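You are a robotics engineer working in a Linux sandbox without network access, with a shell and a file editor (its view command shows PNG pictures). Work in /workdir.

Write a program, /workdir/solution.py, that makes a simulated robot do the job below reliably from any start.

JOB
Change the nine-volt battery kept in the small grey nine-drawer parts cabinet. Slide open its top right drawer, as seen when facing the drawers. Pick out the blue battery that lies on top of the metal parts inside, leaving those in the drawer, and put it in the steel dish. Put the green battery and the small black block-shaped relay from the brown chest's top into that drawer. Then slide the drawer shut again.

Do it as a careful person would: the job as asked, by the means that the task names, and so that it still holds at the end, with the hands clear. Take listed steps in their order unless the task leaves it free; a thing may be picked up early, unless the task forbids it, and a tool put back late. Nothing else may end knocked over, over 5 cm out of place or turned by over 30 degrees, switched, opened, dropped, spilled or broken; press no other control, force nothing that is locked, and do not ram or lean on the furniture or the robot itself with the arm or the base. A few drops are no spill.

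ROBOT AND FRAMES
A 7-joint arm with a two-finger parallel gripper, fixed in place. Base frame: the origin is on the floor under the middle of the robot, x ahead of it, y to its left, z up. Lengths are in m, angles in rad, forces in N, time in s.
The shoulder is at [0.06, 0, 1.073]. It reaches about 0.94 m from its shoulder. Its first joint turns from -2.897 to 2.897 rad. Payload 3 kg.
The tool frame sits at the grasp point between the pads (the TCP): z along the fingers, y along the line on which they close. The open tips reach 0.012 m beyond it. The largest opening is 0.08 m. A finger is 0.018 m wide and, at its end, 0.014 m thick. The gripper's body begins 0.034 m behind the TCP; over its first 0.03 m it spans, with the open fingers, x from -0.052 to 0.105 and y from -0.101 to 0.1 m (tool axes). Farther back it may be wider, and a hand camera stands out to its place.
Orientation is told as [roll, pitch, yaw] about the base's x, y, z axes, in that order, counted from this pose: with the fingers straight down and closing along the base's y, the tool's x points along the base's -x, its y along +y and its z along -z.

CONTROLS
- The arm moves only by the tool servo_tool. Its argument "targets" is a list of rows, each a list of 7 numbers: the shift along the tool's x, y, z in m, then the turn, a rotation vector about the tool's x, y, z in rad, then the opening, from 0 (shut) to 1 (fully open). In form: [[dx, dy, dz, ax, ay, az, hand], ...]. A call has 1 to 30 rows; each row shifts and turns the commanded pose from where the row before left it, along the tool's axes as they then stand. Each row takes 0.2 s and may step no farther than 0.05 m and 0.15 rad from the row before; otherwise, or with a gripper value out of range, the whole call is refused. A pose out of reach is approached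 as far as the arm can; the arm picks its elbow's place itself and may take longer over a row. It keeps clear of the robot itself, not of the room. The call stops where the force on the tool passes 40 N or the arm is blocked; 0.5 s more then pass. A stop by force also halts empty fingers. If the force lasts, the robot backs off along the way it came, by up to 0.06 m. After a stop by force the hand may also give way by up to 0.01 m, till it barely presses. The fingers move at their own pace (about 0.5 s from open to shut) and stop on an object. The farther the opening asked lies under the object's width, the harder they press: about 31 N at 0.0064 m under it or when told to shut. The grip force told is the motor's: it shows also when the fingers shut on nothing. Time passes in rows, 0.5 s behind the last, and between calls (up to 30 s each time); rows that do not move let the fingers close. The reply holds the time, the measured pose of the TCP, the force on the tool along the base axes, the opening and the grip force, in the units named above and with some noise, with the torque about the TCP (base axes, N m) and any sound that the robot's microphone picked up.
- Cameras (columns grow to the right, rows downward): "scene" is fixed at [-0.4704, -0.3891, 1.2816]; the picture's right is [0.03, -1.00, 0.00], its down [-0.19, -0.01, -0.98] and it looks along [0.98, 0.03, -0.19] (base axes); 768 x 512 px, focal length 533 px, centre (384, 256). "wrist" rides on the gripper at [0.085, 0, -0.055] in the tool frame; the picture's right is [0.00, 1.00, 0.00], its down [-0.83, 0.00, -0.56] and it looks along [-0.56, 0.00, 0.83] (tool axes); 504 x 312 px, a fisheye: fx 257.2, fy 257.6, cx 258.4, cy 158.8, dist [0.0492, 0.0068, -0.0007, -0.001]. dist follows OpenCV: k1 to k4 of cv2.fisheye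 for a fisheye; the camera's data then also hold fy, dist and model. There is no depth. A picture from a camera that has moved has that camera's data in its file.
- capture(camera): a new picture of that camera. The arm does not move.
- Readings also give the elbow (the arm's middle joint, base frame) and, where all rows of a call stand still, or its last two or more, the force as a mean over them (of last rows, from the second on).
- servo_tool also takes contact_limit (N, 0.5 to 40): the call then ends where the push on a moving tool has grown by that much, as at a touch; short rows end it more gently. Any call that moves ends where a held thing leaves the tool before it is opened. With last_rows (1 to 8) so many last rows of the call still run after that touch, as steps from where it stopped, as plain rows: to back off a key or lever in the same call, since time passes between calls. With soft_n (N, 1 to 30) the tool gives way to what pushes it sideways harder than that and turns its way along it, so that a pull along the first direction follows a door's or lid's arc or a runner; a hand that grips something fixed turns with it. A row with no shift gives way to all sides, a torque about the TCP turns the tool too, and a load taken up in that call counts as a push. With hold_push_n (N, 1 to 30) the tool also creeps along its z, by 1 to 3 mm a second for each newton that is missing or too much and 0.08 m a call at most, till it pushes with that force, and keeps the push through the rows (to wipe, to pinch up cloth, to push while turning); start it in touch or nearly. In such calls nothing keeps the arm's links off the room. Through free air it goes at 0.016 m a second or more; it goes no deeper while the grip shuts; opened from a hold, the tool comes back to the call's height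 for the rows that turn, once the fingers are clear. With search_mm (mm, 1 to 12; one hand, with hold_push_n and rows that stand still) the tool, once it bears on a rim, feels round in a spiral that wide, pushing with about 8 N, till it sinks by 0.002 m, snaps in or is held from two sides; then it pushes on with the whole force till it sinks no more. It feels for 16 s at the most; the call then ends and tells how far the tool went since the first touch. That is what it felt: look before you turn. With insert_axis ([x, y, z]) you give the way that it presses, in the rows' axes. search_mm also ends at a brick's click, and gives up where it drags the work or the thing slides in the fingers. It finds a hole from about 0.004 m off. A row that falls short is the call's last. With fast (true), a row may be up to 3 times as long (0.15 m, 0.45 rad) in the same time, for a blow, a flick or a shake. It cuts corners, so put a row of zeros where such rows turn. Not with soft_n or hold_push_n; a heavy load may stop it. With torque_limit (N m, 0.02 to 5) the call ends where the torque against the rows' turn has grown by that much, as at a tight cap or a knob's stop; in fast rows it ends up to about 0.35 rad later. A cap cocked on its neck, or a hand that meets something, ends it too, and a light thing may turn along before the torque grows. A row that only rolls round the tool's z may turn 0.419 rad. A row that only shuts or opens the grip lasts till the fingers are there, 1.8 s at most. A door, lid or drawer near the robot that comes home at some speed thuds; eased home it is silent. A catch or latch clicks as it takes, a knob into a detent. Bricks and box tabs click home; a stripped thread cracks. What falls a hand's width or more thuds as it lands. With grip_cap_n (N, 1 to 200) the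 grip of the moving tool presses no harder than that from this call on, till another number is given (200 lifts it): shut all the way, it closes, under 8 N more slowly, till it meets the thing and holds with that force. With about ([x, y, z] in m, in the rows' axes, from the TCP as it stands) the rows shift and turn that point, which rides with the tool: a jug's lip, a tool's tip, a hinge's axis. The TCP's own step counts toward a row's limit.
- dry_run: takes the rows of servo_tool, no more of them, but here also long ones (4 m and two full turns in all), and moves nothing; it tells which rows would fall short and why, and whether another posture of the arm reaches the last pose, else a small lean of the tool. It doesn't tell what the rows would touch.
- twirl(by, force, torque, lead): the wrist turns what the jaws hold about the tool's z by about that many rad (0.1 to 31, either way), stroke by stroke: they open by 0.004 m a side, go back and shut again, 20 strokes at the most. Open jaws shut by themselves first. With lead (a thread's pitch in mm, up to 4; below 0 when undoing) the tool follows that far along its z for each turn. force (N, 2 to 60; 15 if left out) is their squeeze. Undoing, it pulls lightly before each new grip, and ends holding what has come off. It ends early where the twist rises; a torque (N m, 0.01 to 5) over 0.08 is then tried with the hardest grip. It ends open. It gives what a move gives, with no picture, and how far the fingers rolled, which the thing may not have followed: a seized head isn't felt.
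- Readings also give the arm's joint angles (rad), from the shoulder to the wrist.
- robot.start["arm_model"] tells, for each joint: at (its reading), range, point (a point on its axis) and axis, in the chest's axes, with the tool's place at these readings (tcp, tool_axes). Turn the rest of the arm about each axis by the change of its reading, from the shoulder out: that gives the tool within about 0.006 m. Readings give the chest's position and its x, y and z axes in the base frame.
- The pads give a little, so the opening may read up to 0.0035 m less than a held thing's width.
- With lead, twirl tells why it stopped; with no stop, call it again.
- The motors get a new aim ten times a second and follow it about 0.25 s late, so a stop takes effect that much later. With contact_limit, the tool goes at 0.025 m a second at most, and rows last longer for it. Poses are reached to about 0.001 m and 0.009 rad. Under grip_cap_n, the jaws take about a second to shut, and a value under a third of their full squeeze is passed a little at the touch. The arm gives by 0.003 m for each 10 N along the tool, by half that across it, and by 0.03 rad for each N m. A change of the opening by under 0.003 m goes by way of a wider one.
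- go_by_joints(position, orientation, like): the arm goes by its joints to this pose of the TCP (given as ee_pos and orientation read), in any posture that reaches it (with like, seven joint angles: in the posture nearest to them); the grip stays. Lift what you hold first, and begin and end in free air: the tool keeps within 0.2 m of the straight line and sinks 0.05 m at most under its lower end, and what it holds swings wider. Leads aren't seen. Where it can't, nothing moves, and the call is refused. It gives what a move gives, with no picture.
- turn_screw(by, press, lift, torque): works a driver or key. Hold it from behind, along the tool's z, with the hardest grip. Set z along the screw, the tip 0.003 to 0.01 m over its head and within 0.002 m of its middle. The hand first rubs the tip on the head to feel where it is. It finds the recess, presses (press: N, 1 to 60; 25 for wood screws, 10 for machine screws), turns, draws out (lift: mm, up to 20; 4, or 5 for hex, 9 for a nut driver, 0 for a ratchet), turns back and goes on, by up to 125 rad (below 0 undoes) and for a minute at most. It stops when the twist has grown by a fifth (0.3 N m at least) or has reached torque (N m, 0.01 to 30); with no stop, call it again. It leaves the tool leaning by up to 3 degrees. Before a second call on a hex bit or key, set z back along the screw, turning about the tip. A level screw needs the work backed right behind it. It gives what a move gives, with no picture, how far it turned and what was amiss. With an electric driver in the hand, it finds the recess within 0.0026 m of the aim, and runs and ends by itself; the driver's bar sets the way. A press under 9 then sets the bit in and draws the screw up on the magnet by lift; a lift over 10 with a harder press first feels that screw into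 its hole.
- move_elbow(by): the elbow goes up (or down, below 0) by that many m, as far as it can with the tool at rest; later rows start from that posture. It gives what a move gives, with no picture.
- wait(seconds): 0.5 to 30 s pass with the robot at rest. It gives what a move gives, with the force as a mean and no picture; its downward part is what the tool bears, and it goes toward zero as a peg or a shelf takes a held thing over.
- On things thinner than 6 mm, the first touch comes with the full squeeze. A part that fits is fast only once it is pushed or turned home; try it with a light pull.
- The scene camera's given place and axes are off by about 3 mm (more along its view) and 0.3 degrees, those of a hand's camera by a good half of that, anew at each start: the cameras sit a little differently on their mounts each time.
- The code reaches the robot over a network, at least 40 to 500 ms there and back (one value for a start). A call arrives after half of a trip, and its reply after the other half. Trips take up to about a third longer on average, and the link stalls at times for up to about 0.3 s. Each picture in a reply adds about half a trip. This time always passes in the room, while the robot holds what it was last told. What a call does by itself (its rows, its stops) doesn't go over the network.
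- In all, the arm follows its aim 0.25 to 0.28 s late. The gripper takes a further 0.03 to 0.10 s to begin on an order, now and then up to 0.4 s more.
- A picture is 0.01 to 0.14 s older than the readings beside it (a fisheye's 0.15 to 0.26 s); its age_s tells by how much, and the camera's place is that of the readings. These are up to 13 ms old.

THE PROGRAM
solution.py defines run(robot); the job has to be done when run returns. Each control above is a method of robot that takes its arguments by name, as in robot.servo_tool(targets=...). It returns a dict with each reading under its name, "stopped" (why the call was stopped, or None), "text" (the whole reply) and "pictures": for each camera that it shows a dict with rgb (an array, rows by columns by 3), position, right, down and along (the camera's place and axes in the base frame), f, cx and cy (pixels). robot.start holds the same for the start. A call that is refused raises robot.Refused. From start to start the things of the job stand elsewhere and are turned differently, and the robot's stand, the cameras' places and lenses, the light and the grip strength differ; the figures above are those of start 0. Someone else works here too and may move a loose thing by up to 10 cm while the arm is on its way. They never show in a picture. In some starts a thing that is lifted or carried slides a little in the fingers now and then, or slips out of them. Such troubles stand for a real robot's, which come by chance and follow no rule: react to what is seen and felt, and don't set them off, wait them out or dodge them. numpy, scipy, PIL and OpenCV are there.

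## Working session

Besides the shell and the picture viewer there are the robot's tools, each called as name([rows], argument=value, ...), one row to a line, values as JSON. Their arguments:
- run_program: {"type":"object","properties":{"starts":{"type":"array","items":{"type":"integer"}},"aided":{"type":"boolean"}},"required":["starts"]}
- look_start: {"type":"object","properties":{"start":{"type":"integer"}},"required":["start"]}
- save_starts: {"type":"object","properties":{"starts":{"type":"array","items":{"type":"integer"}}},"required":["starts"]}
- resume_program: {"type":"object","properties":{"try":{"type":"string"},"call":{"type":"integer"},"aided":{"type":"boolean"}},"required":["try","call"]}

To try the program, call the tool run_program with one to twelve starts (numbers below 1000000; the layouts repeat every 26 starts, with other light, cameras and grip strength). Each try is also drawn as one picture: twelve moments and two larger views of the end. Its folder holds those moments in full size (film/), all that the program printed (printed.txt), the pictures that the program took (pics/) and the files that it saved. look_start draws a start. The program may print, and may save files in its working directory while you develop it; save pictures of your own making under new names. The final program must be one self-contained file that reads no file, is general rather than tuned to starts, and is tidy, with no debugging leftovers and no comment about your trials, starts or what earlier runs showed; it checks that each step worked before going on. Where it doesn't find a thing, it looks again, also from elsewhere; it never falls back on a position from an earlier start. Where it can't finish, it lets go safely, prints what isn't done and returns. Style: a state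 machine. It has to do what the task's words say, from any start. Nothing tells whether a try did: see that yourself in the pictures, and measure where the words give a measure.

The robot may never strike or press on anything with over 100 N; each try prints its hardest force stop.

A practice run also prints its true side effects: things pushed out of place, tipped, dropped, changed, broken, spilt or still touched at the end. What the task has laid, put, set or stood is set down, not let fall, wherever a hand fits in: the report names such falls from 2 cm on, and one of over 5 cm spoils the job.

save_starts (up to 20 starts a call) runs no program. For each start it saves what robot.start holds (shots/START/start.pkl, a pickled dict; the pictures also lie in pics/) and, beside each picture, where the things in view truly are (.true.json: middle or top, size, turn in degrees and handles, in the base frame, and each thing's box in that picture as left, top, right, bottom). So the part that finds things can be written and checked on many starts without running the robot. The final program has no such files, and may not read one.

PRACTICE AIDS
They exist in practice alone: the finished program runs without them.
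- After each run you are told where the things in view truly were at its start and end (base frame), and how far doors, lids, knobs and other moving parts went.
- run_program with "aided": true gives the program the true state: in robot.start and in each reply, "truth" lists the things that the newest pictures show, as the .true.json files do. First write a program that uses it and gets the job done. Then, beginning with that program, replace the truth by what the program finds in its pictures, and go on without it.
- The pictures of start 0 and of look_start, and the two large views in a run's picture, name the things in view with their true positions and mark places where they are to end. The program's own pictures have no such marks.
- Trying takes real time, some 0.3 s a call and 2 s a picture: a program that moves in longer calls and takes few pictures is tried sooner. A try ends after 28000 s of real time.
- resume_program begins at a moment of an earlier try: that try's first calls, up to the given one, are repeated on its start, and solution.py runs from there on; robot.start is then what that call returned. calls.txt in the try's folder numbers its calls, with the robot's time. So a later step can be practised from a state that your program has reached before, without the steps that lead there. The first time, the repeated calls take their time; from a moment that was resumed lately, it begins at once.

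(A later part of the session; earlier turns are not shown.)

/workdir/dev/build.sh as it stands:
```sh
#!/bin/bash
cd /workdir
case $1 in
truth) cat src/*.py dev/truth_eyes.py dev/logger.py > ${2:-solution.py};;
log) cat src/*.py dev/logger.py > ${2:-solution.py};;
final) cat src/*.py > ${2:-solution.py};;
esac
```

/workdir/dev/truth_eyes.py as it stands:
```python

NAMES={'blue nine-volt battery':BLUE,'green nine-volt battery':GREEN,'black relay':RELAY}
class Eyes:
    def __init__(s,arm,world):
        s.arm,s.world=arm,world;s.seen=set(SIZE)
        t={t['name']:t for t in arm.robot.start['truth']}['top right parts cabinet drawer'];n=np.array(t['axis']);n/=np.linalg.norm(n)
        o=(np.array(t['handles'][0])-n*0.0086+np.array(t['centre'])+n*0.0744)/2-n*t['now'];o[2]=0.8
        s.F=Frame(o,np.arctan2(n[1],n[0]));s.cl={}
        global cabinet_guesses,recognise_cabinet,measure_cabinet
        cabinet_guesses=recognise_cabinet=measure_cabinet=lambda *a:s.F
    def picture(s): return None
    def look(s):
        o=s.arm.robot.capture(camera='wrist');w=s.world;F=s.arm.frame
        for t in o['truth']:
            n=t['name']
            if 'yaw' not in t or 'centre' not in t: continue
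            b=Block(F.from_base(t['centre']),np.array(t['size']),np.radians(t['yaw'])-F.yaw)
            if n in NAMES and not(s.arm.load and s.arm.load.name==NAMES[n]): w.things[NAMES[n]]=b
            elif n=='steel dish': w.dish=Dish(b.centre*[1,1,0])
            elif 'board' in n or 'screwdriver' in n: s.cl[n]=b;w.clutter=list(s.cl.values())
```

```bash
cd /workdir && cat src/34_sheet.py src/36_eyes.py
```

```text
def ramp(values, zero, one):
    return ((values - zero) / (one - zero)).clip(0, 1)


def disc(radius):
    return cv2.getStructuringElement(cv2.MORPH_ELLIPSE, (2 * radius + 1,) * 2)


class Sheet:
    """A picture redrawn on a level plane, one millimetre to the cell, with rows along x."""

    CELL = 0.001
    CORNERS = grid((-0.5, 0.5), (-0.5, 0.5), (0, 1))
    EDGES = np.array([(corner, corner | bit) for corner in range(8) for bit in (1, 2, 4) if not corner & bit]).T

    def __init__(self, view, area, height, screens):
        """Screens are the blocks, each with a margin, that may hide the plane."""
        xs, ys = (np.arange(*span, self.CELL) for span in area)
        self.eye, self.corner, self.height = view.eye, np.array([xs[0], ys[0]]), height
        points = grid(xs[1::3], ys[1::3], [height]).reshape(len(xs[1::3]), -1, 3)

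        def spread(coarse):
            return cv2.warpAffine(np.float32(coarse), np.float32([[3, 0, 1], [0, 3, 1]]), (len(ys), len(xs)),
                                  borderMode=cv2.BORDER_REPLICATE)

        distance = np.linalg.norm(points - view.eye, axis=2)
        clear = view.shows(points, 2) & (distance < min(0.55, 5 * (view.eye[2] - height)))
        for screen, margin in screens:
            clear[clear] = ~screen.hides(view.eye, points[clear], margin)
        self.clear = spread(clear) > 0.9
        rgb = cv2.remap(cv2.GaussianBlur(view.rgb, (0, 0), 0.8), spread(view.project(points)), None, cv2.INTER_LINEAR)
        red, self.light, blue = np.moveaxis(np.log(rgb + 4), 2, 0)
        self.red, self.blue = red - self.light, blue - self.light

    def cells(self, points):
        """The row and column at which each point shows."""
        stretch = (self.eye[2] - self.height) / np.maximum(self.eye[2] - points[..., 2:], 0.004)
        return (self.eye[:2] + (points - self.eye)[..., :2] * stretch - self.corner) / self.CELL

    def place(self, cell, rise=0.0):
        """The point, this far above the plane, that shows at the cell."""
        point = np.r_[self.corner + np.array(cell) * self.CELL, self.height]
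        return point + (self.eye - point) * rise / (self.eye[2] - self.height)

    def outline(self, points, grow=0):
        """The cells that a convex body with these points covers."""
        mask = np.zeros(self.clear.shape, np.uint8)
        cv2.fillConvexPoly(mask, cv2.convexHull(self.cells(points.reshape(-1, 3))[:, ::-1].round().astype(np.int32)), 1)
        return (cv2.dilate if grow > 0 else cv2.erode)(mask, disc(abs(grow))) > 0

    def running_sums(self, values):
        values = cv2.GaussianBlur(np.where(self.clear, values, -0.05), (0, 0), 1.2)
        return np.pad(values.cumsum(1) - values / 2, ((1, 1), (0, 0)))

    def cover(self, sums, places, size, foot):
        """For boxes at the places (x, y, yaw), the total of a map over the cells that each covers."""
        corners = (self.CORNERS * size) @ turn(places[:, 2:] * UP).transpose(0, 2, 1)
        cells = self.cells(corners + (places * [1, 1, 0] + foot * UP)[:, None])
        low, high = cells[..., 0].min(1), cells[..., 0].max(1)
        rows = np.linspace(low, high, 65, axis=1)[:, 1::2]
        a, b = (cells[:, None, ends] for ends in self.EDGES)
        share = (rows[..., None] - a[..., 0]) / (b[..., 0] - a[..., 0] + 1e-9)
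        cuts = np.where((share >= 0) & (share <= 1), a[..., 1] + share * (b - a)[..., 1], np.nan)
        left, right = (ndimage.map_coordinates(sums, [rows + 1, end.reduce(cuts, 2)], order=1, mode="nearest")
                       for end in (np.fmin, np.fmax))
        return (right - left).mean(1) * (high - low)


def peaks(values, least, count, apart):
    """The cells of the highest peaks of a map."""
    values, found = values.copy(), []
    while len(found) < count and values.max() > least:
        row, column = map(int, np.unravel_index(values.argmax(), values.shape))
        found.append((row, column))
        cv2.circle(values, (column, row), apart, 0, -1)
    return found


class Surface(Sheet):
    """A sheet on something that bears things, with maps of how surely each cell shows each of them."""

    WOOD_HUE = (0.24, -0.13)
    OVERHANG = 0.03

    def __init__(self, view, area, height, screens):
        """The sheet reaches a little beyond the area, but there only a battery's colour is telling."""
        super().__init__(view, np.add(area, (-self.OVERHANG, self.OVERHANG)), height, screens)
        self.bearing = self.outline(grid(*area, [height])) & self.clear
        self.in_view = self.bearing.sum() > (4000 if height else 12000)
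        red, blue, light = (values - (np.median(values[self.bearing]) if self.in_view else 0)
                            for values in (self.red, self.blue, self.light))
        if height:
            self.foreign = ramp(np.hypot(red, blue), 0.06, 0.16) * ramp(red, 0.2, 0.14)
            black = ramp(light, -0.5, -0.9)
        else:
            self.foreign = np.maximum(ramp(0.5 * blue.clip(0) - red, 0.09, 0.2), ramp(light, -0.75, -1.05))
            black = self.foreign * ramp(light, 0.45, 0.15)
            red, blue = red + self.WOOD_HUE[0], blue + self.WOOD_HUE[1]
        self.own = {GREEN: ramp(np.minimum(-red, -2 * blue), 0.1, 0.3),
                    BLUE: ramp(np.minimum(blue, -2 * red), 0.1, 0.3)}
        self.own[BOARD] = self.own[GREEN]
        self.own[RELAY] = black * (1 - self.own[GREEN]) * (1 - self.own[BLUE])
        for values in (self.foreign, self.own[RELAY]):
            values[~self.bearing] *= 0.58
        self.foot = np.full(self.clear.shape, height, float)
        self.hidden = ~self.clear & ~self.outline(grid(*CABINET[:2], [height]), 12)

    def add_dish(self, dish):
        """The dish's outside hides the wood, and its inside is steel."""
        inside = self.outline(dish.points()[:, 1], -3) & self.clear
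        self.clear &= inside | ~self.outline(dish.points(), 5)
        if inside.any():
            self.own[RELAY][inside] = ramp(self.light[inside] - np.median(self.light[inside]), -0.7, -1.1)
            self.foreign[inside] = 0.65
            self.foot[inside] = DISH_WALL
            self.bearing |= inside

    def bears(self, block):
        return abs(block.foot - self.height) < 0.02

    def likeness(self, name):
        """How surely each cell belongs to the thing, counting a battery's pale print."""
        own = np.float32(self.own[name] * self.clear)
        if name == RELAY:
            return own
        return self.clear * np.maximum(cv2.morphologyEx(own, cv2.MORPH_CLOSE, disc(5)),
                                       0.9 * self.foreign * cv2.dilate(own, np.ones((27, 27))))

    def match(self, block, likeness):
        """The share of the block that is in view, and how like the thing that part is."""
        within = likeness[self.outline(block.points()) & self.clear]
        whole = cv2.contourArea(cv2.convexHull(np.float32(self.cells(block.points()))))
        return within.size / whole, within.sum() / (within.size + 1)

    def is_part(self, block):
        """Whether the block lies on something larger."""
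        inside = self.outline(block.points())
        bulk = cv2.morphologyEx(np.uint8((self.foreign > 0.7) & self.clear), cv2.MORPH_OPEN, disc(8))
        _, labels = cv2.connectedComponents(bulk)
        touched = labels[inside & (bulk > 0)]
        return (touched.size > 0.3 * inside.sum()
                and (labels == np.bincount(touched).argmax()).sum() > 1.7 * inside.sum())

    def shows_whole(self, block):
        """Whether the block and a margin round it are seen, steeply enough to tell what it is."""
        steep = np.linalg.norm(self.eye - block.centre) < 2.4 * (self.eye[2] - self.height)
        return steep and self.hidden[self.outline(block.points(), 9)].mean() < 0.08

    def fit(self, sums, near):
        """The block, near a given one, that covers the most of a map; and how much that is."""
        def score(places):
            strayed = np.linalg.norm(places[:, :2] - near.centre[:2], axis=1) > 0.02
            return self.cover(sums, places, near.size, near.foot) - 1e6 * strayed

        starts = grid((-0.008, 0, 0.008), (-0.008, 0, 0.008), np.arange(0, np.pi, 0.26)) + near.centre * [1, 1, 0]
        (x, y, yaw), total = climb(score, starts[score(starts).argmax()], (0.003, 0.003, 0.12), 4)
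        return Block(np.array([x, y, near.centre[2]]), near.size, yaw), total

    def best_rest(self, name, sums, block):
        """The block, or one on another of the thing's faces that fits plainly better."""
        (length, width, height), fits = SIZE[name], []
        rests = (length, width, height), (length, height, width), (width, height, length)
        for size, trust in zip(rests, (1, 0.93, 0.87)):
            other, total = self.fit(sums, Block.standing([*block.centre[:2], block.foot], size))
            fits.append((trust * total, other))
        return max(fits[::2] if name == RELAY else fits, key=lambda fit: fit[0])[1]

    def find(self, name, old, plausible, tumbled):
        """The thing's block, if it shows; and whether it is plainly gone from its old place."""
        likeness = self.likeness(name)
        sums = self.running_sums(2 * likeness - 1)
        old_share, old_match = self.match(old, likeness) if old and self.bears(old) else (0, 0)
        gone = old_share > 0.5 and old_match < 0.4
        guesses = [old] if old_share > 0.25 and old_match > 0.4 else []
        for cell in peaks(cv2.GaussianBlur(likeness * self.bearing, (0, 0), 6), 0.4, 10, 30):
            guesses.append(Block.standing([*self.place(cell, 0.008)[:2], self.foot[cell]], SIZE[name]))
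        for guess in filter(plausible, guesses):
            block, _ = self.fit(sums, guess)
            share, match = self.match(block, likeness)
            on_wood = block.foot < DISH_WALL / 2
            least_share, least_match = (0.9, 0.75) if name == BOARD else (0.4 if on_wood else 0.25, 0.55)
            if share < least_share or match < least_match or on_wood and not (guess is old or self.shows_whole(block)):
                continue
            if on_wood and self.is_part(block):
                gone = gone or guess is old
                continue
            sureness = min(share, 1) ** 2 * min(0.2 / np.linalg.norm(block.centre - self.eye), 1)
            if old and old_match > match - 0.12 and sureness < min(old.sureness, 0.7):
                return old, False
            if tumbled and sureness > 0.6:
                block = self.best_rest(name, sums, block)
            return replace(block, sureness=sureness), False
        return None, gone


def find_rim(sheet):
    """How surely the dish's rim runs round each cell of a sheet at its height, and the share of it in view."""
    slope = np.gradient(cv2.GaussianBlur(sheet.light, (0, 0), 0.8))
    slope = slope[0] + 1j * slope[1]
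    grain = slope ** 2 / (np.abs(slope) ** 2 + 0.03 ** 2) * sheet.clear
    rows, columns = np.mgrid[-50:51, -50:51] * sheet.CELL
    ring = np.exp(-((np.hypot(rows, columns) - DISH_RADIUS) / 0.0016) ** 2)
    ring, angle = ring / ring.sum(), 2 * np.arctan2(columns, rows)
    parts = (grain.real, ring * np.cos(angle)), (grain.imag, ring * np.sin(angle)), (sheet.clear, ring)
    across, along, share = (cv2.filter2D(np.float32(values), -1, kernel, borderType=cv2.BORDER_CONSTANT)
                            for values, kernel in parts)
    return (across + along) / np.maximum(share, 0.6), share


class HandScreen:
    """The parts of the hand, and what it holds, that stand in its camera's view."""

    def __init__(self, arm):
        self.origin, self.axes = arm.pose[:3], tool_axes(arm.pose)
        self.blocks = [Block.spanning((-0.03, 0.024), (-0.11, 0.11), (-0.1, -0.034))]
        tip, root = ((0, 0.015), (-0.01, TIP)), ((0.009, 0.027), (-0.04, -0.01))
        for side, (ys, zs) in itertools.product((-1, 1), (tip, root)):
            self.blocks.append(Block.spanning((-0.01, 0.01), sorted(side * np.add(ys, arm.gap / 2)), zs))
        if arm.load:
            points = np.r_[arm.load.points(), arm.load.points() - SLIDE * self.axes[2]]
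            self.blocks.append(Block.spanning(*zip(points.min(0), points.max(0))))

    def hides(self, eye, points, margin):
        eye, points = ((each - self.origin) @ self.axes for each in (eye, points))
        return np.any([block.hides(eye, points, margin) for block in self.blocks], 0)


class Eyes:
    """Keeps the world up to date from the hand's camera."""

    def __init__(self, arm, world):
        self.arm, self.world = arm, world
        self.mounting = np.zeros(3)
        self.occupied = False
        self.seen = set()

    def picture(self):
        """A picture from the hand, with the camera's place put right."""
        arm = self.arm
        picture, axes = arm.picture("wrist"), arm.frame.axes @ tool_axes(arm.pose)
        if arm.gap > FULL_GAP - 0.005:
            self.mounting = mounting_error(picture, arm.frame.to_base(arm.pose[:3]), axes, arm.gap)
        return {**picture, "position": picture["position"] + axes @ self.mounting}

    def look(self):
        world, view, self.seen = self.world, View(self.picture(), self.arm.frame), set()
        front, side = world.drawer, DRAWER_HALF_WIDTH
        hand = (HandScreen(self.arm), 0.003)
        if front > 0.06 and view.eye[2] > DRAWER_RIM:
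            roof = Block.spanning(*CABINET[:2], (DRAWER_RIM, CABINET[2][1]))
            wall = Block.spanning((front - DRAWER_WALL, front), (-side, side), (DRAWER_BOTTOM, DRAWER_RIM))
            screens = [hand, (roof, 0.003), (wall, 0.001)]
            self.find_things(Surface(view, ((0.003, front - 0.012), (-0.052, 0.052)), METAL_TOP, screens),
                             (BLUE, GREEN, RELAY))
        screens = [hand, (Block.spanning(*CABINET), 0.003), (world.drawer_block(), 0.006), (world.tab(), 0.003)]
        chest = Surface(view, np.add(CHEST_TOP, (0.006, -0.006)), 0.0, screens)
        self.find_dish(Sheet(view, CHEST_TOP, DISH_HEIGHT, screens), chest)
        if chest.in_view:
            if world.dish:
                chest.add_dish(world.dish)
            self.find_things(chest, [name for name in SIZE if not world.in_drawer(name)])
            self.find_clutter(chest)

    def plausible(self, name, block):
        """A thing is sought near where it lay; a lost blue one, among other blue things, round where it was lost."""
        reach = 0.15 if self.world.knows(name) else 0.32 if name == BLUE else np.inf
        return (np.linalg.norm((block.centre - self.world.last_place(name, block.centre))[:2]) < reach
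                and Block.spanning(*CABINET).distance(block.centre) > 0.012)

    def find_things(self, surface, names):
        """Each thing that is known is blanked out before the next is sought."""
        world, load = self.world, self.arm.load
        for name in names:
            if not surface.in_view or load and load.name == name:
                continue
            old = world.knows(name)
            block, gone = surface.find(name, old, partial(self.plausible, name), name in world.tumbled)
            if block:
                if name == BOARD and not old:
                    self.forget_near(block.centre, 0.06)
                world.things[name] = block
                self.seen.add(name)
            elif gone:
                world.lose(name, old.centre)
            if world.knows(name) and surface.bears(world.things[name]):
                surface.clear &= ~surface.outline(world.things[name].points(), 3 if name == BOARD else 1)

    def forget_near(self, point, radius):
        """What seemed to lie where a large thing is found was a part of it."""
        for name, thing in list(self.world.things.items()):
            if np.linalg.norm(thing.centre - point) < radius:
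                self.world.lose(name, thing.centre)

    def find_dish(self, sheet, chest):
        """The dish is a round rim; it counts the more where it was before, or where it rings no wood."""
        world = self.world
        roundness, shares = find_rim(sheet)
        best, least = None, 0.65
        for cell in peaks(roundness, 0.4, 4, 25):
            dish = Dish(sheet.place(cell) * [1, 1, 0])
            inside = chest.outline(dish.points()[:, 1]) & chest.bearing
            steel = inside.sum() > 2000 and (chest.foreign - chest.own[GREEN])[inside].mean() > 0.65
            known = world.dish is not None and np.linalg.norm(world.dish.centre - dish.centre) < 0.01
            if roundness[cell] + 0.2 * (steel or known) > least:
                best, least = dish, roundness[cell] + 0.2 * (steel or known)
        if best:
            if not world.dish:
                self.forget_near(best.centre, DISH_RADIUS + 0.01)
            world.dish = best
            self.seen.add(DISH)
        elif world.dish:
            cell = tuple(sheet.cells(world.dish.centre + DISH_HEIGHT * UP).astype(int))
            if shares[cell] > 0.45 and cv2.dilate(roundness, disc(8))[cell] < 0.3:
                world.lost_at[DISH], world.dish = world.dish.centre, None

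    def find_clutter(self, chest):
        """All else that stands on the chest becomes an obstacle."""
        world = self.world
        points = chest.corner + np.moveaxis(np.indices(chest.clear.shape), 0, -1) * chest.CELL
        steep = np.linalg.norm(points - chest.eye[:2], axis=2) < 1.8 * chest.eye[2]
        foreign = chest.foreign > 0.9
        occupied = np.where(chest.clear & (steep | ~foreign), foreign, self.occupied)
        for known in [*world.things.values(), world.dish]:
            if known and known.centre[2] < DISH_HEIGHT:
                occupied &= ~chest.outline(np.stack([known.points(), known.points() * [1, 1, 0]]), 8)
        self.occupied = occupied
        blobs, _ = cv2.findContours(cv2.morphologyEx(np.uint8(occupied), cv2.MORPH_OPEN, disc(4)),
                                    cv2.RETR_EXTERNAL, cv2.CHAIN_APPROX_SIMPLE)
        world.clutter = [Block(chest.place(centre) + 0.01 * UP, np.r_[np.multiply(size, chest.CELL), 0.02],
                               np.radians(angle))
                         for centre, size, angle in (cv2.minAreaRect(blob[..., ::-1]) for blob in blobs)]
```

View /workdir/runs/043_start423/film.png

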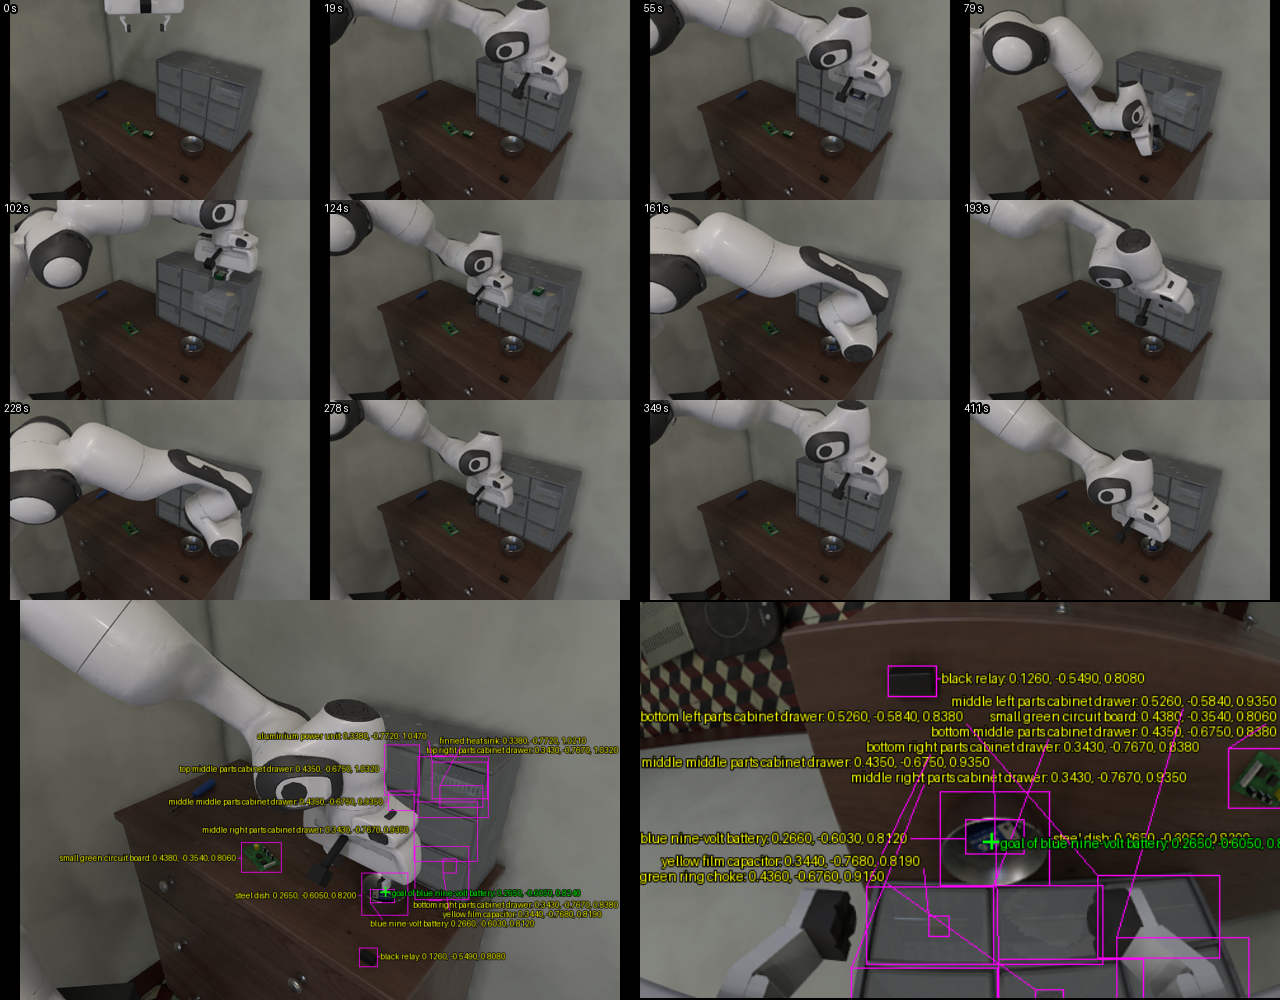

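```bash
cd /workdir && cat dev/logger.py && cat dev/replay.py && dev/build.sh log
```

```text
import pickle as _pk, time as _tm, traceback as _tb
np.set_printoptions(precision=4,suppress=True,linewidth=200)
_LOG=open('log.txt','w');_REC=[]
def _log(*a): print(*a,file=_LOG,flush=True)
class _Spy:
    def __init__(s,r): s.r=r;s.start=r.start;s.Refused=r.Refused;s.n=0;s.job=None
    def __getattr__(s,k):
        def f(**kw):
            o=getattr(s.r,k)(**kw);s.n+=1;a=s.job.arm
            if k=='capture':
                import copy
                w=s.job.world
                _REC.append(dict(n=s.n,cam=kw['camera'],pic=o['pictures'][kw['camera']],truth=o.get('truth'),reading={x:y for x,y in a.reading.items() if x not in('pictures','truth')},
                    load=a.load and vars(a.load).copy(),drawer=w.drawer,tumbled=set(w.tumbled),lost=copy.deepcopy(w.lost_at),frame=vars(a.frame).copy(),things={n:copy.deepcopy(vars(t)) for n,t in w.things.items()},dish=w.dish and w.dish.centre.copy(),clutter=[vars(t).copy() for t in w.clutter]))
                _log(f'  {s.n} capture {kw["camera"]} #{len(_REC)-1}')
            elif 'ee_pos' in o:
                old=a.reading;a.reading=o;p=a.pose;a.reading=old
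                ex=[l for l in o['text'].split('\n') if l.split(':')[0] not in('clock','ee_pos','orientation','wrist_force','torque','finger_gap','gripper_force','joint angles','elbow','chest position','chest axes') and not l.startswith('joints allow')]
                _log(f'  {s.n} t{o["clock"]} {len(kw.get("targets",[]))}r',*[f'{x[:7]}={y}' for x,y in kw.items() if x!='targets'],p[:3],p[3:].round(2),'F',o['wrist_force'],'gap',o['finger_gap'],'q',np.round(o['joint angles'],1),' | '.join(ex)[:110])
            return o
        return f
def _wrap(cls,name,after=None):
    f=getattr(cls,name)
    def g(self,*a,**k):
        if not after: _log('==',name,getattr(self,'name',''),'aside' if getattr(self,'moving_aside',0) else '','drawer %.4f'%self.world.drawer,*([self.arm.frame] if name in('measure','survey','shut_drawer') else []))
        r=f(self,*a,**k)
        if after: after(self,r)
        return r
    g.__name__=name;setattr(cls,name,g)
for _n in('find_cabinet','measure','drag','find_slipped','survey','open_drawer','pick','place','make_room','check','recover','shut_drawer','finish','give_up'):
    if hasattr(Job,_n): _wrap(Job,_n)
def _seen(e,r):
    w=e.world;_log('     seen',*[f'{n[:5].upper() if n in e.seen else n[:5]}{t.centre.round(3)}{np.degrees(t.yaw):.0f}/h{t.size[2]*1e3:.0f}' for n,t in w.things.items()],'DISH' if DISH in e.seen else 'dish',w.dish and w.dish.centre[:2].round(3),'clutter',[c.centre[:2].round(2).tolist() for c in w.clutter],'dr %.4f'%w.drawer)
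_wrap(Eyes,'look',_seen)
def run(robot):
    spy=_Spy(robot);job=Job(spy);spy.job=job;t=_tm.process_time()
    try: job.run()
    except Exception: _log(_tb.format_exc());raise
    finally:
        _log('cpu %.1f'%(_tm.process_time()-t),'undone',job.world.undone(),job.world.drawer);_pk.dump(_REC,open('rec.pkl','wb'))
    return job
from lib import *
import time
t0=time.time();C=[];E={};N=0
for n,F,R in crecs(sys.argv[1]):
    w=World();e=Eyes(None,w);T={};n=n[1:3]+'_'+n[9:]
    for k,r in enumerate(R):
        T.update(truths(r,F));e.arm=FakeArm(r,F);e.picture=lambda:r['pic'];w.slide_drawer(r['drawer'])
        if k<2 or k>6 and n in('10_41','10_42') or k>9 and n=='10_38': continue
        w.tumbled=r.get('tumbled',set())
        if r['load']: w.lose(r['load']['name'],e.arm.pose[:3])
        had=set(w.things)|({DISH} if w.dish else set());e.look();N+=1;v=View(r['pic'],F)
        def geo(m): d=T[m].centre-v.eye;return np.linalg.norm(d),np.degrees(np.arcsin(-d[2]/np.linalg.norm(d)))
        for m in e.seen:
            if m not in T: print('FALSE',n,k,m);continue
            b=w.dish if m==DISH else w.things[m];d=(b.centre-T[m].centre)@T[m].axes*1e3
            y=0 if m==DISH else (np.degrees(b.yaw-T[m].yaw)+90)%180-90;h=0 if m in(DISH,BOARD) else 1e3*(b.size[2]-T[m].size[2])
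            if m==BLUE and abs(T[m].foot-.004)<.002 and w.in_dish(m): E.setdefault('indish',[]).append(np.abs([d[0],d[1],y]));continue
            E.setdefault(m+' near'*int(geo(m)[0]<.17)+' metal'*int(T[m].foot>.2),[]).append(np.abs([d[0],d[1],y]))
            if np.hypot(*d[:2])>7 or abs(y)>20 or abs(h)>3: print('OFF',n,k,m[:5],d[:2].round(),'y%d h%d'%(y,h),'d%.2f e%d'%geo(m),'z%.3f'%T[m].foot)
        for m in had-set(w.things)-({DISH} if w.dish else set()): print('GONE',n,k,m)
        if k==4 and n>'08' and (ms:=[m for m in(DISH,BOARD,GREEN,RELAY) if not w.knows(m)]): print('MISS',n,ms)
        cl=[c for c in w.clutter if c.centre[1]>-.6]
        if cl: print('CLUT',n,k,*[f'{c.centre[:2].round(2)}{(c.size[:2]*1e3).round()}' for c in cl[:3]])
print(N,'looks',(time.time()-t0)/N)
for m in E: print(m,len(E[m]),np.median(E[m],0).round(1),np.percentile(E[m],90,0).round(1))
```

run_program(starts=[423,425], aided=true)

```text
start 423: the program ran to its end; ended at 181 s after 81 calls; force stops 0; side effects: none; picture: runs/044_start423/film.png
truly, at the start (base frame, m): top right parts cabinet drawer middle [0.343, -0.767, 1.032], slid to 0.0 (shut 0.0, open 0.125); blue nine-volt battery middle [0.325, -0.759, 1.067], turned 135.0 degrees; steel dish middle [0.266, -0.605, 0.82], turned 57.0 degrees; green nine-volt battery middle [0.378, -0.437, 0.808], turned -122.0 degrees; black relay middle [0.126, -0.549, 0.808], turned -135.0 degrees; top middle parts cabinet drawer middle [0.435, -0.675, 1.032], slid to 0.0 (shut 0.0, open 0.125); top left parts cabinet drawer middle [0.526, -0.584, 1.032], slid to 0.0 (shut 0.0, open 0.125); aluminium power unit middle [0.338, -0.772, 1.047], turned -135.0 degrees; blue electrolytic capacitor middle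 [0.527, -0.585, 1.019], turned 165.0 degrees
truly, at the end (base frame, m): top right parts cabinet drawer middle [0.343, -0.767, 1.032], slid to -0.0 (shut 0.0, open 0.125); blue nine-volt battery middle [0.27, -0.61, 0.812], turned 135.0 degrees; steel dish middle [0.266, -0.605, 0.82], turned 57.0 degrees; black relay middle [0.311, -0.746, 1.066], turned 135.0 degrees; middle right parts cabinet drawer middle [0.343, -0.767, 0.935], slid to 0.0 (shut 0.0, open 0.125); finned heat sink middle [0.338, -0.772, 1.021], turned 135.0 degrees; aluminium power unit middle [0.338, -0.772, 1.047], turned -135.0 degrees; middle middle parts cabinet drawer middle [0.435, -0.675, 0.935], slid to 0.0 (shut 0.0, open 0.125); green ring choke middle [0.436, -0.676, 0.915], turned 155.0 degrees; top middle parts cabinet drawer middle [0.435, -0.675, 1.032], slid to 0.0 (shut 0.0, open 0.125); bottom right parts cabinet drawer middle [0.343, -0.767, 0.838], slid to 0.0 (shut 0.0, open 0.125); yellow film capacitor middle [0.344, -0.768, 0.819], turned 145.0 degrees; bottom middle parts cabinet drawer middle [0.435, -0.675, 0.838], slid to 0.0 (shut 0.0, open 0.125); small green circuit board middle [0.438, -0.354, 0.806], turned -150.0 degrees; middle left parts cabinet drawer middle [0.526, -0.584, 0.935], slid to 0.0 (shut 0.0, open 0.125); bottom left parts cabinet drawer middle [0.526, -0.584, 0.838], slid to 0.0 (shut 0.0, open 0.125)
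truly, parts that move: top right parts cabinet drawer slides from 0 (shut) to 125 (open) mm: 0 at the start, 0 to 124.6 on the way, -0 at the end; top middle parts cabinet drawer slides from 0 (shut) to 125 (open) mm: 0 at the start, 0 to 0 on the way, 0 at the end; top left parts cabinet drawer slides from 0 (shut) to 125 (open) mm: 0 at the start, 0 to 0 on the way, 0 at the end; middle middle parts cabinet drawer slides from 0 (shut) to 125 (open) mm: 0 at the start, 0 to 0 on the way, 0 at the end; middle right parts cabinet drawer slides from 0 (shut) to 125 (open) mm: 0 at the start, 0 to 0 on the way, 0 at the end; middle left parts cabinet drawer slides from 0 (shut) to 125 (open) mm: 0 at the start, 0 to 0 on the way, 0 at the end; bottom right parts cabinet drawer slides from 0 (shut) to 125 (open) mm: 0 at the start, 0 to 0 on the way, 0 at the end; bottom middle parts cabinet drawer slides from 0 (shut) to 125 (open) mm: 0 at the start, 0 to 0 on the way, 0 at the end
Done.

start 425: the program ran to its end; ended at 172 s after 82 calls; force stops 0; side effects: none; picture: runs/044_start425/film.png
truly, at the start (base frame, m): top right parts cabinet drawer middle [0.696, 0.414, 1.032], slid to 0.0 (shut 0.0, open 0.125); blue nine-volt battery middle [0.683, 0.4, 1.067], turned -135.0 degrees; steel dish middle [0.348, 0.601, 0.82], turned -72.0 degrees; green nine-volt battery middle [0.472, 0.36, 0.808], turned -5.0 degrees; black relay middle [0.422, 0.272, 0.808], turned -66.0 degrees
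truly, at the end (base frame, m): top right parts cabinet drawer middle [0.696, 0.414, 1.032], slid to -0.0 (shut 0.0, open 0.125); blue nine-volt battery middle [0.344, 0.602, 0.812], turned -165.0 degrees; steel dish middle [0.347, 0.603, 0.82], turned -73.0 degrees; black relay middle [0.679, 0.381, 1.066], turned -135.0 degrees; small green circuit board middle [0.283, 0.509, 0.806], turned -60.0 degrees; middle left parts cabinet drawer middle [0.513, 0.597, 0.935], slid to 0.0 (shut 0.0, open 0.125); top left parts cabinet drawer middle [0.513, 0.597, 1.032], slid to 0.0 (shut 0.0, open 0.125); bottom left parts cabinet drawer middle [0.513, 0.597, 0.838], slid to 0.0 (shut 0.0, open 0.125); black electrolytic capacitor middle [0.514, 0.598, 0.827], turned -135.0 degrees; middle middle parts cabinet drawer middle [0.605, 0.506, 0.935], slid to 0.0 (shut 0.0, open 0.125); top middle parts cabinet drawer middle [0.605, 0.506, 1.032], slid to 0.0 (shut 0.0, open 0.125); green ring choke middle [0.606, 0.507, 0.915], turned -115.0 degrees; bottom middle parts cabinet drawer middle [0.605, 0.506, 0.838], slid to 0.0 (shut 0.0, open 0.125); top brown chest drawer middle [0.307, 0.533, 0.642], slid to 0.0 (shut 0.0, open 0.343); middle right parts cabinet drawer middle [0.696, 0.414, 0.935], slid to 0.0 (shut 0.0, open 0.125); finned heat sink middle [0.696, 0.413, 1.021], turned -135.0 degrees
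truly, parts that move: top right parts cabinet drawer slides from 0 (shut) to 125 (open) mm: 0 at the start, 0 to 123.5 on the way, -0 at the end; top middle parts cabinet drawer slides from 0 (shut) to 125 (open) mm: 0 at the start, 0 to 0 on the way, 0 at the end; top left parts cabinet drawer slides from 0 (shut) to 125 (open) mm: 0 at the start, 0 to 0 on the way, 0 at the end; middle middle parts cabinet drawer slides from 0 (shut) to 125 (open) mm: 0 at the start, 0 to 0 on the way, 0 at the end; middle right parts cabinet drawer slides from 0 (shut) to 125 (open) mm: 0 at the start, 0 to 0 on the way, 0 at the end; middle left parts cabinet drawer slides from 0 (shut) to 125 (open) mm: 0 at the start, 0 to 0 on the way, 0 at the end; bottom right parts cabinet drawer slides from 0 (shut) to 125 (open) mm: 0 at the start, 0 to 0 on the way, 0 at the end; bottom middle parts cabinet drawer slides from 0 (shut) to 125 (open) mm: 0 at the start, 0 to 0 on the way, 0 at the end
Done.
```

```bash
cd /workdir && dev/build.sh final && ls runs | tail -3 && head -c 7000 runs/044_start423/log.txt
```

```text
043_start427
044_start423
044_start425
== find_cabinet None  drawer 0.0000
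== measure None  drawer 0.0000 Frame(origin=array([ 0.2885, -0.7143,  0.8   ]), yaw=np.float64(2.3645177199051575))
  1 t3.6 10r [ 0.2005 -0.1208  0.4211] [ 0.   0.3 -0. ] F [-0.4, -0.4, 0.6] gap 0.08 q [-1.2 -0.3 -0.   2.1  0.1  1.1 -0.5] 
  2 capture wrist #0
  3 t6.8 7r [ 0.118  -0.0482  0.2695] [0.   0.5  0.01] F [0.8, -0.2, -0.5] gap 0.08 q [-1.2  0.1 -0.1  2.1  0.5  0.5 -0.9] 
  4 capture wrist #1
== survey None  drawer 0.0000 Frame(origin=array([ 0.2903, -0.7137,  0.8   ]), yaw=np.float64(2.3577220314871896))
  5 t8.7 5r [ 0.2162 -0.042   0.1688] [-0.    0.14  0.  ] F [-0.6, -0.3, 0.3] gap 0.08 q [-1.2  0.1 -0.2  2.3  0.2  0.7 -0.7] 
  6 capture wrist #2
     seen GREEN[ 0.135 -0.261  0.008]102/h17 RELAY[0.233 0.    0.008]91/h16 DISH [ 0.096 -0.059] clutter [[0.15, -0.35]] dr 0.0000
  7 t11.3 7r [ 0.2149 -0.2198  0.1716] [ 0.    0.13 -0.  ] F [0.2, -0.5, -0.9] gap 0.08 q [-1.  -0.1 -0.   2.5  0.   0.6 -0.3] 
  8 capture wrist #3
     seen GREEN[ 0.134 -0.26   0.008]103/h17 RELAY[0.233 0.    0.008]91/h16 CIRCU[ 0.152 -0.359  0.002]75/h5 DISH [ 0.096 -0.06 ] clutter [] dr 0.0000
  9 t13.8 7r [ 0.2142 -0.4008  0.1691] [-0.    0.13  0.  ] F [0.0, 0.1, 0.0] gap 0.08 q [-0.9 -0.2  0.3  2.6  0.1  0.6  0.1] 
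  10 capture wrist #4
     seen GREEN[ 0.134 -0.26   0.008]103/h17 relay[0.233 0.    0.008]91/h16 CIRCU[ 0.151 -0.36   0.002]75/h5 DISH [ 0.096 -0.061] clutter [] dr 0.0000
== open_drawer blue battery  drawer 0.0000
  11 t17.9 14r [ 0.0893 -0.0004  0.2906] [-0.   0.3 -0. ] F [0.4, -0.5, 0.1] gap 0.08 q [-1.3  0.2 -0.1  1.8  0.2  0.9 -0.7] 
  12 t18.8 0r by=0.3 [ 0.0896 -0.0006  0.2897] [-0.   0.3  0. ] F [-0.9, 1.2, 0.3] gap 0.08 q [-1.3  0.2 -0.1  1.8  0.2  0.9 -0.7] out of reach, approached as far as the arm can: row 1
  13 t23.6 20r [0.0445 0.0123 0.251 ] [-0.66  1.43 -1.14] F [0.1, -0.2, -0.1] gap 0.0219 q [-1.6  0.5  0.1  1.8  1.8  1.3 -0.8] 
  14 t26.0 9r contact=3 [0.0211 0.0107 0.2507] [-0.66  1.42 -1.13] F [0.4, -0.7, 0.1] gap 0.0219 q [-1.6  0.5  0.1  1.7  1.8  1.2 -0.8] 
  15 t28.6 28r contact=3 [0.0139 0.0111 0.251 ] [-0.66  1.42 -1.13] F [0.3, 1.0, 0.4] gap 0.0219 q [-1.6  0.6  0.2  1.7  1.8  1.2 -0.8] stopped in row 10: the force on the tool changed by as much as was asked; the commanded pose now lies on the r
  16 t29.6 2r [0.0151 0.0113 0.2512] [-0.66  1.42 -1.13] F [-0.4, 0.8, 0.1] gap 0.0219 q [-1.6  0.6  0.2  1.7  1.8  1.2 -0.8] 
  17 t30.6 1r [0.0151 0.0112 0.2511] [-0.66  1.43 -1.14] F [-0.3, 0.7, 0.9] gap 0.0027 q [-1.6  0.6  0.2  1.7  1.8  1.2 -0.8] mean force: [0.22, 0.42, 0.22]
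  18 t36.5 26r contact=12 [0.1404 0.0109 0.2511] [-0.66  1.43 -1.14] F [1.6, 1.9, -0.2] gap 0.0027 q [-1.7  0.3  0.1  2.1  1.7  1.4 -0.9] 
  19 t37.5 1r [0.1405 0.0116 0.2515] [-0.66  1.43 -1.14] F [-0.6, -0.2, 0.5] gap 0.0221 q [-1.7  0.3  0.1  2.1  1.7  1.4 -0.8] mean force: [0.53, 0.41, 0.13]
  20 t38.8 3r [0.1629 0.0126 0.2512] [-0.66  1.43 -1.14] F [-0.6, 0.3, -0.4] gap 0.0221 q [-1.8  0.3  0.1  2.1  1.7  1.4 -0.9] 
  21 t45.3 27r [ 0.0845 -0.0002  0.3346] [ 0.   -0.01  0.  ] F [-0.1, 0.6, 0.1] gap 0.0796 q [-1.4  0.4  0.1  1.4 -0.1  1.4 -0.5] 
  22 capture wrist #5
     seen GREEN[ 0.134 -0.26   0.008]103/h17 relay[0.233 0.    0.008]91/h16 circu[ 0.151 -0.36   0.002]75/h5 BLUE [0.065 0.008 0.266]180/h17 DISH [ 0.098 -0.059] clutter [] dr 0.1245
  23 t46.6 0r by=0.3 [ 0.0847 -0.      0.3344] [ 0.   -0.01  0.  ] F [1.0, 0.2, 0.5] gap 0.0796 q [-1.4  0.4  0.1  1.4 -0.1  1.4 -0.5] out of reach, approached as far as the arm can: row 1
== pick blue battery  drawer 0.1245
  24 t48.7 4r [0.0867 0.0074 0.3307] [ 0.    0.35 -0.  ] F [-0.2, 1.4, 0.4] gap 0.0397 q [-1.5  0.2  0.1  1.7  0.2  0.9 -0.7] 
  25 capture wrist #6
     seen green[ 0.134 -0.26   0.008]103/h17 relay[0.233 0.    0.008]91/h16 circu[ 0.151 -0.36   0.002]75/h5 BLUE [0.069 0.008 0.266]180/h17 dish [ 0.098 -0.059] clutter [] dr 0.1245
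  26 t50.2 2r [0.0886 0.0069 0.3307] [-0.    0.35 -0.01] F [-0.1, -0.2, -1.0] gap 0.0397 q [-1.5  0.2  0.1  1.7  0.2  0.9 -0.7] 
  27 t54.8 20r contact=3 [0.0697 0.0068 0.2804] [ 0.01  0.35 -0.  ] F [0.4, -0.1, 0.1] gap 0.0397 q [-1.5  0.3  0.1  1.8  0.2  0.8 -0.7] 
  28 t57.1 8r contact=3 [0.0689 0.007  0.2738] [ 0.    0.35 -0.  ] F [0.5, 0.3, -0.9] gap 0.0397 q [-1.5  0.3  0.1  1.8  0.2  0.8 -0.7] 
  29 t58.1 1r [0.0688 0.0069 0.2737] [ 0.    0.35 -0.  ] F [0.9, 0.5, 0.6] gap 0.0251 q [-1.5  0.3  0.1  1.8  0.2  0.8 -0.7] mean force: [0.26, 0.01, -0.22]
  30 t60.0 6r [0.0892 0.0091 0.3305] [-0.    0.35 -0.01] F [-0.4, 0.3, -0.4] gap 0.0251 q [-1.5  0.2  0.1  1.7  0.2  0.9 -0.7] 
== place blue battery  drawer 0.1245
  31 t67.4 28r [ 0.1236 -0.0592  0.0835] [ 0.    0.51 -0.  ] F [0.0, -0.5, -1.0] gap 0.0251 q [-1.8  0.4  0.5  2.2  0.5  0.1 -1. ] 
  32 capture wrist #7
     seen green[ 0.134 -0.26   0.008]103/h17 relay[0.233 0.    0.008]91/h16 circu[ 0.151 -0.36   0.002]75/h5 DISH [ 0.096 -0.06 ] clutter [] dr 0.1245
  33 t70.0 2r [ 0.1194 -0.0606  0.0841] [-0.01  0.52  0.01] F [-0.9, -0.5, -1.2] gap 0.0251 q [-1.8  0.4  0.6  2.2  0.5  0.1 -1. ] 
  34 t73.8 16r contact=2.5 [ 0.0978 -0.061   0.0442] [-0.    0.52 -0.  ] F [-0.1, 0.5, -1.2] gap 0.0251 q [-1.7  0.6  0.5  2.2  0.5  0.  -1. ] 
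  35 t77.9 17r contact=2.5 [ 0.0908 -0.06    0.0307] [-0.    0.52 -0.  ] F [0.2, 0.3, 0.1] gap 0.0251 q [-1.7  0.6  0.5  2.1  0.5 -0.  -1. ] 
  36 t78.9 1r [ 0.09   -0.0594  0.0305] [0.   0.51 0.  ] F [0.7, 0.2, 0.1] gap 0.0302 q [-1.7  0.6  0.4  2.1  0.5  0.  -1. ] mean force: [0.02, 0.12, 0.44]
  37 t81.2 8r [ 0.121  -0.0597  0.0838] [ 0.    0.52 -0.  ] F [0.2, 0.0, 0.5] gap 0.0302 q [-1.8  0.4  0.6  2.2  0.5  0.1 -1. ] 
== check blue battery  drawer 0.1245
  38 capture wrist #8
     seen green[ 0.134 -0.26   0.008]103/h17 relay[0.233 0.    0.008]91/h16 circu[ 0.151 -0.36   0.002]75/h5 BLUE [ 0.09  -0.06   0.012]0/h17 DISH [ 0.095 -0.059] clutter [] dr 0.1245
== pick green battery  drawer 0.1245
  39 t85.5 16r [ 0.1339 -0.2603  0.074 ] [ 0.    0.   -1.35] F [0.4, -0.1, -0.5] gap 0.0461 q [-0.7  0.3 -0.2  2.3  0.1  0.6  1.1] 
  40 capture wrist #9
     seen GREEN[ 0.136 -0.263  0.008]100/h17 relay[0.233 0.    0.008]91/h16 circu[ 0.151 -0.36   0.002]75/h5 blue [ 0.09  -0.06   0.012]0/h17 dish [ 0.095 -0.059] clutter [[0.26, -0.27], [0.26, -0.29], [0.24, -0.29], [0.25, -0.18], [0.22, -0.29]] dr 0.1245
  41 t87.0 2r [ 0.1364 -0.2625  0.0729] [ 0.   0.  -1.4] F [0.1, -0.5, 0.5] gap 0.0461 q [-0.7  0.3 -0.3  2.3  0.1  0.6  1.2] 
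  42 t91.4 19r contact=3 [ 0.1359 -0.2625  0.0179] [ 0.   0.  -1.4] F [-0.3, 0.5, -0.4] gap 0.0461 q [-0.7  0.4 -0.2  2.3  0.2  0.5  1.1] 
  43 t93.3 6r contact=3 [ 0.1367 -0.2618  0.0143] [-0.  -0.  -1.4] F [0.5, 0.6, -1.0] gap 0.0461 q [-0.7  0.4 -0.2  2.3  0.2  0.5  1.1] 
  44 t94.3 1r [ 0.1365 -0.262   0.0144] [-0.01  0.   -1.4 ] F [0.3, 0.0, 0.8] gap 0.0252 q [-0.7  0.4 -0.2  2.3  0.2  0.5  1.1] mean force: [0.39, 0.22, -0.12]
  45 t96.0 5r [ 0.1351 -0.2623  0.0737] [ 0.    0.   -1.41] F [-0.2, -0.3, -0.1] gap 0.0252 q [-0.7  0.3 -0
```

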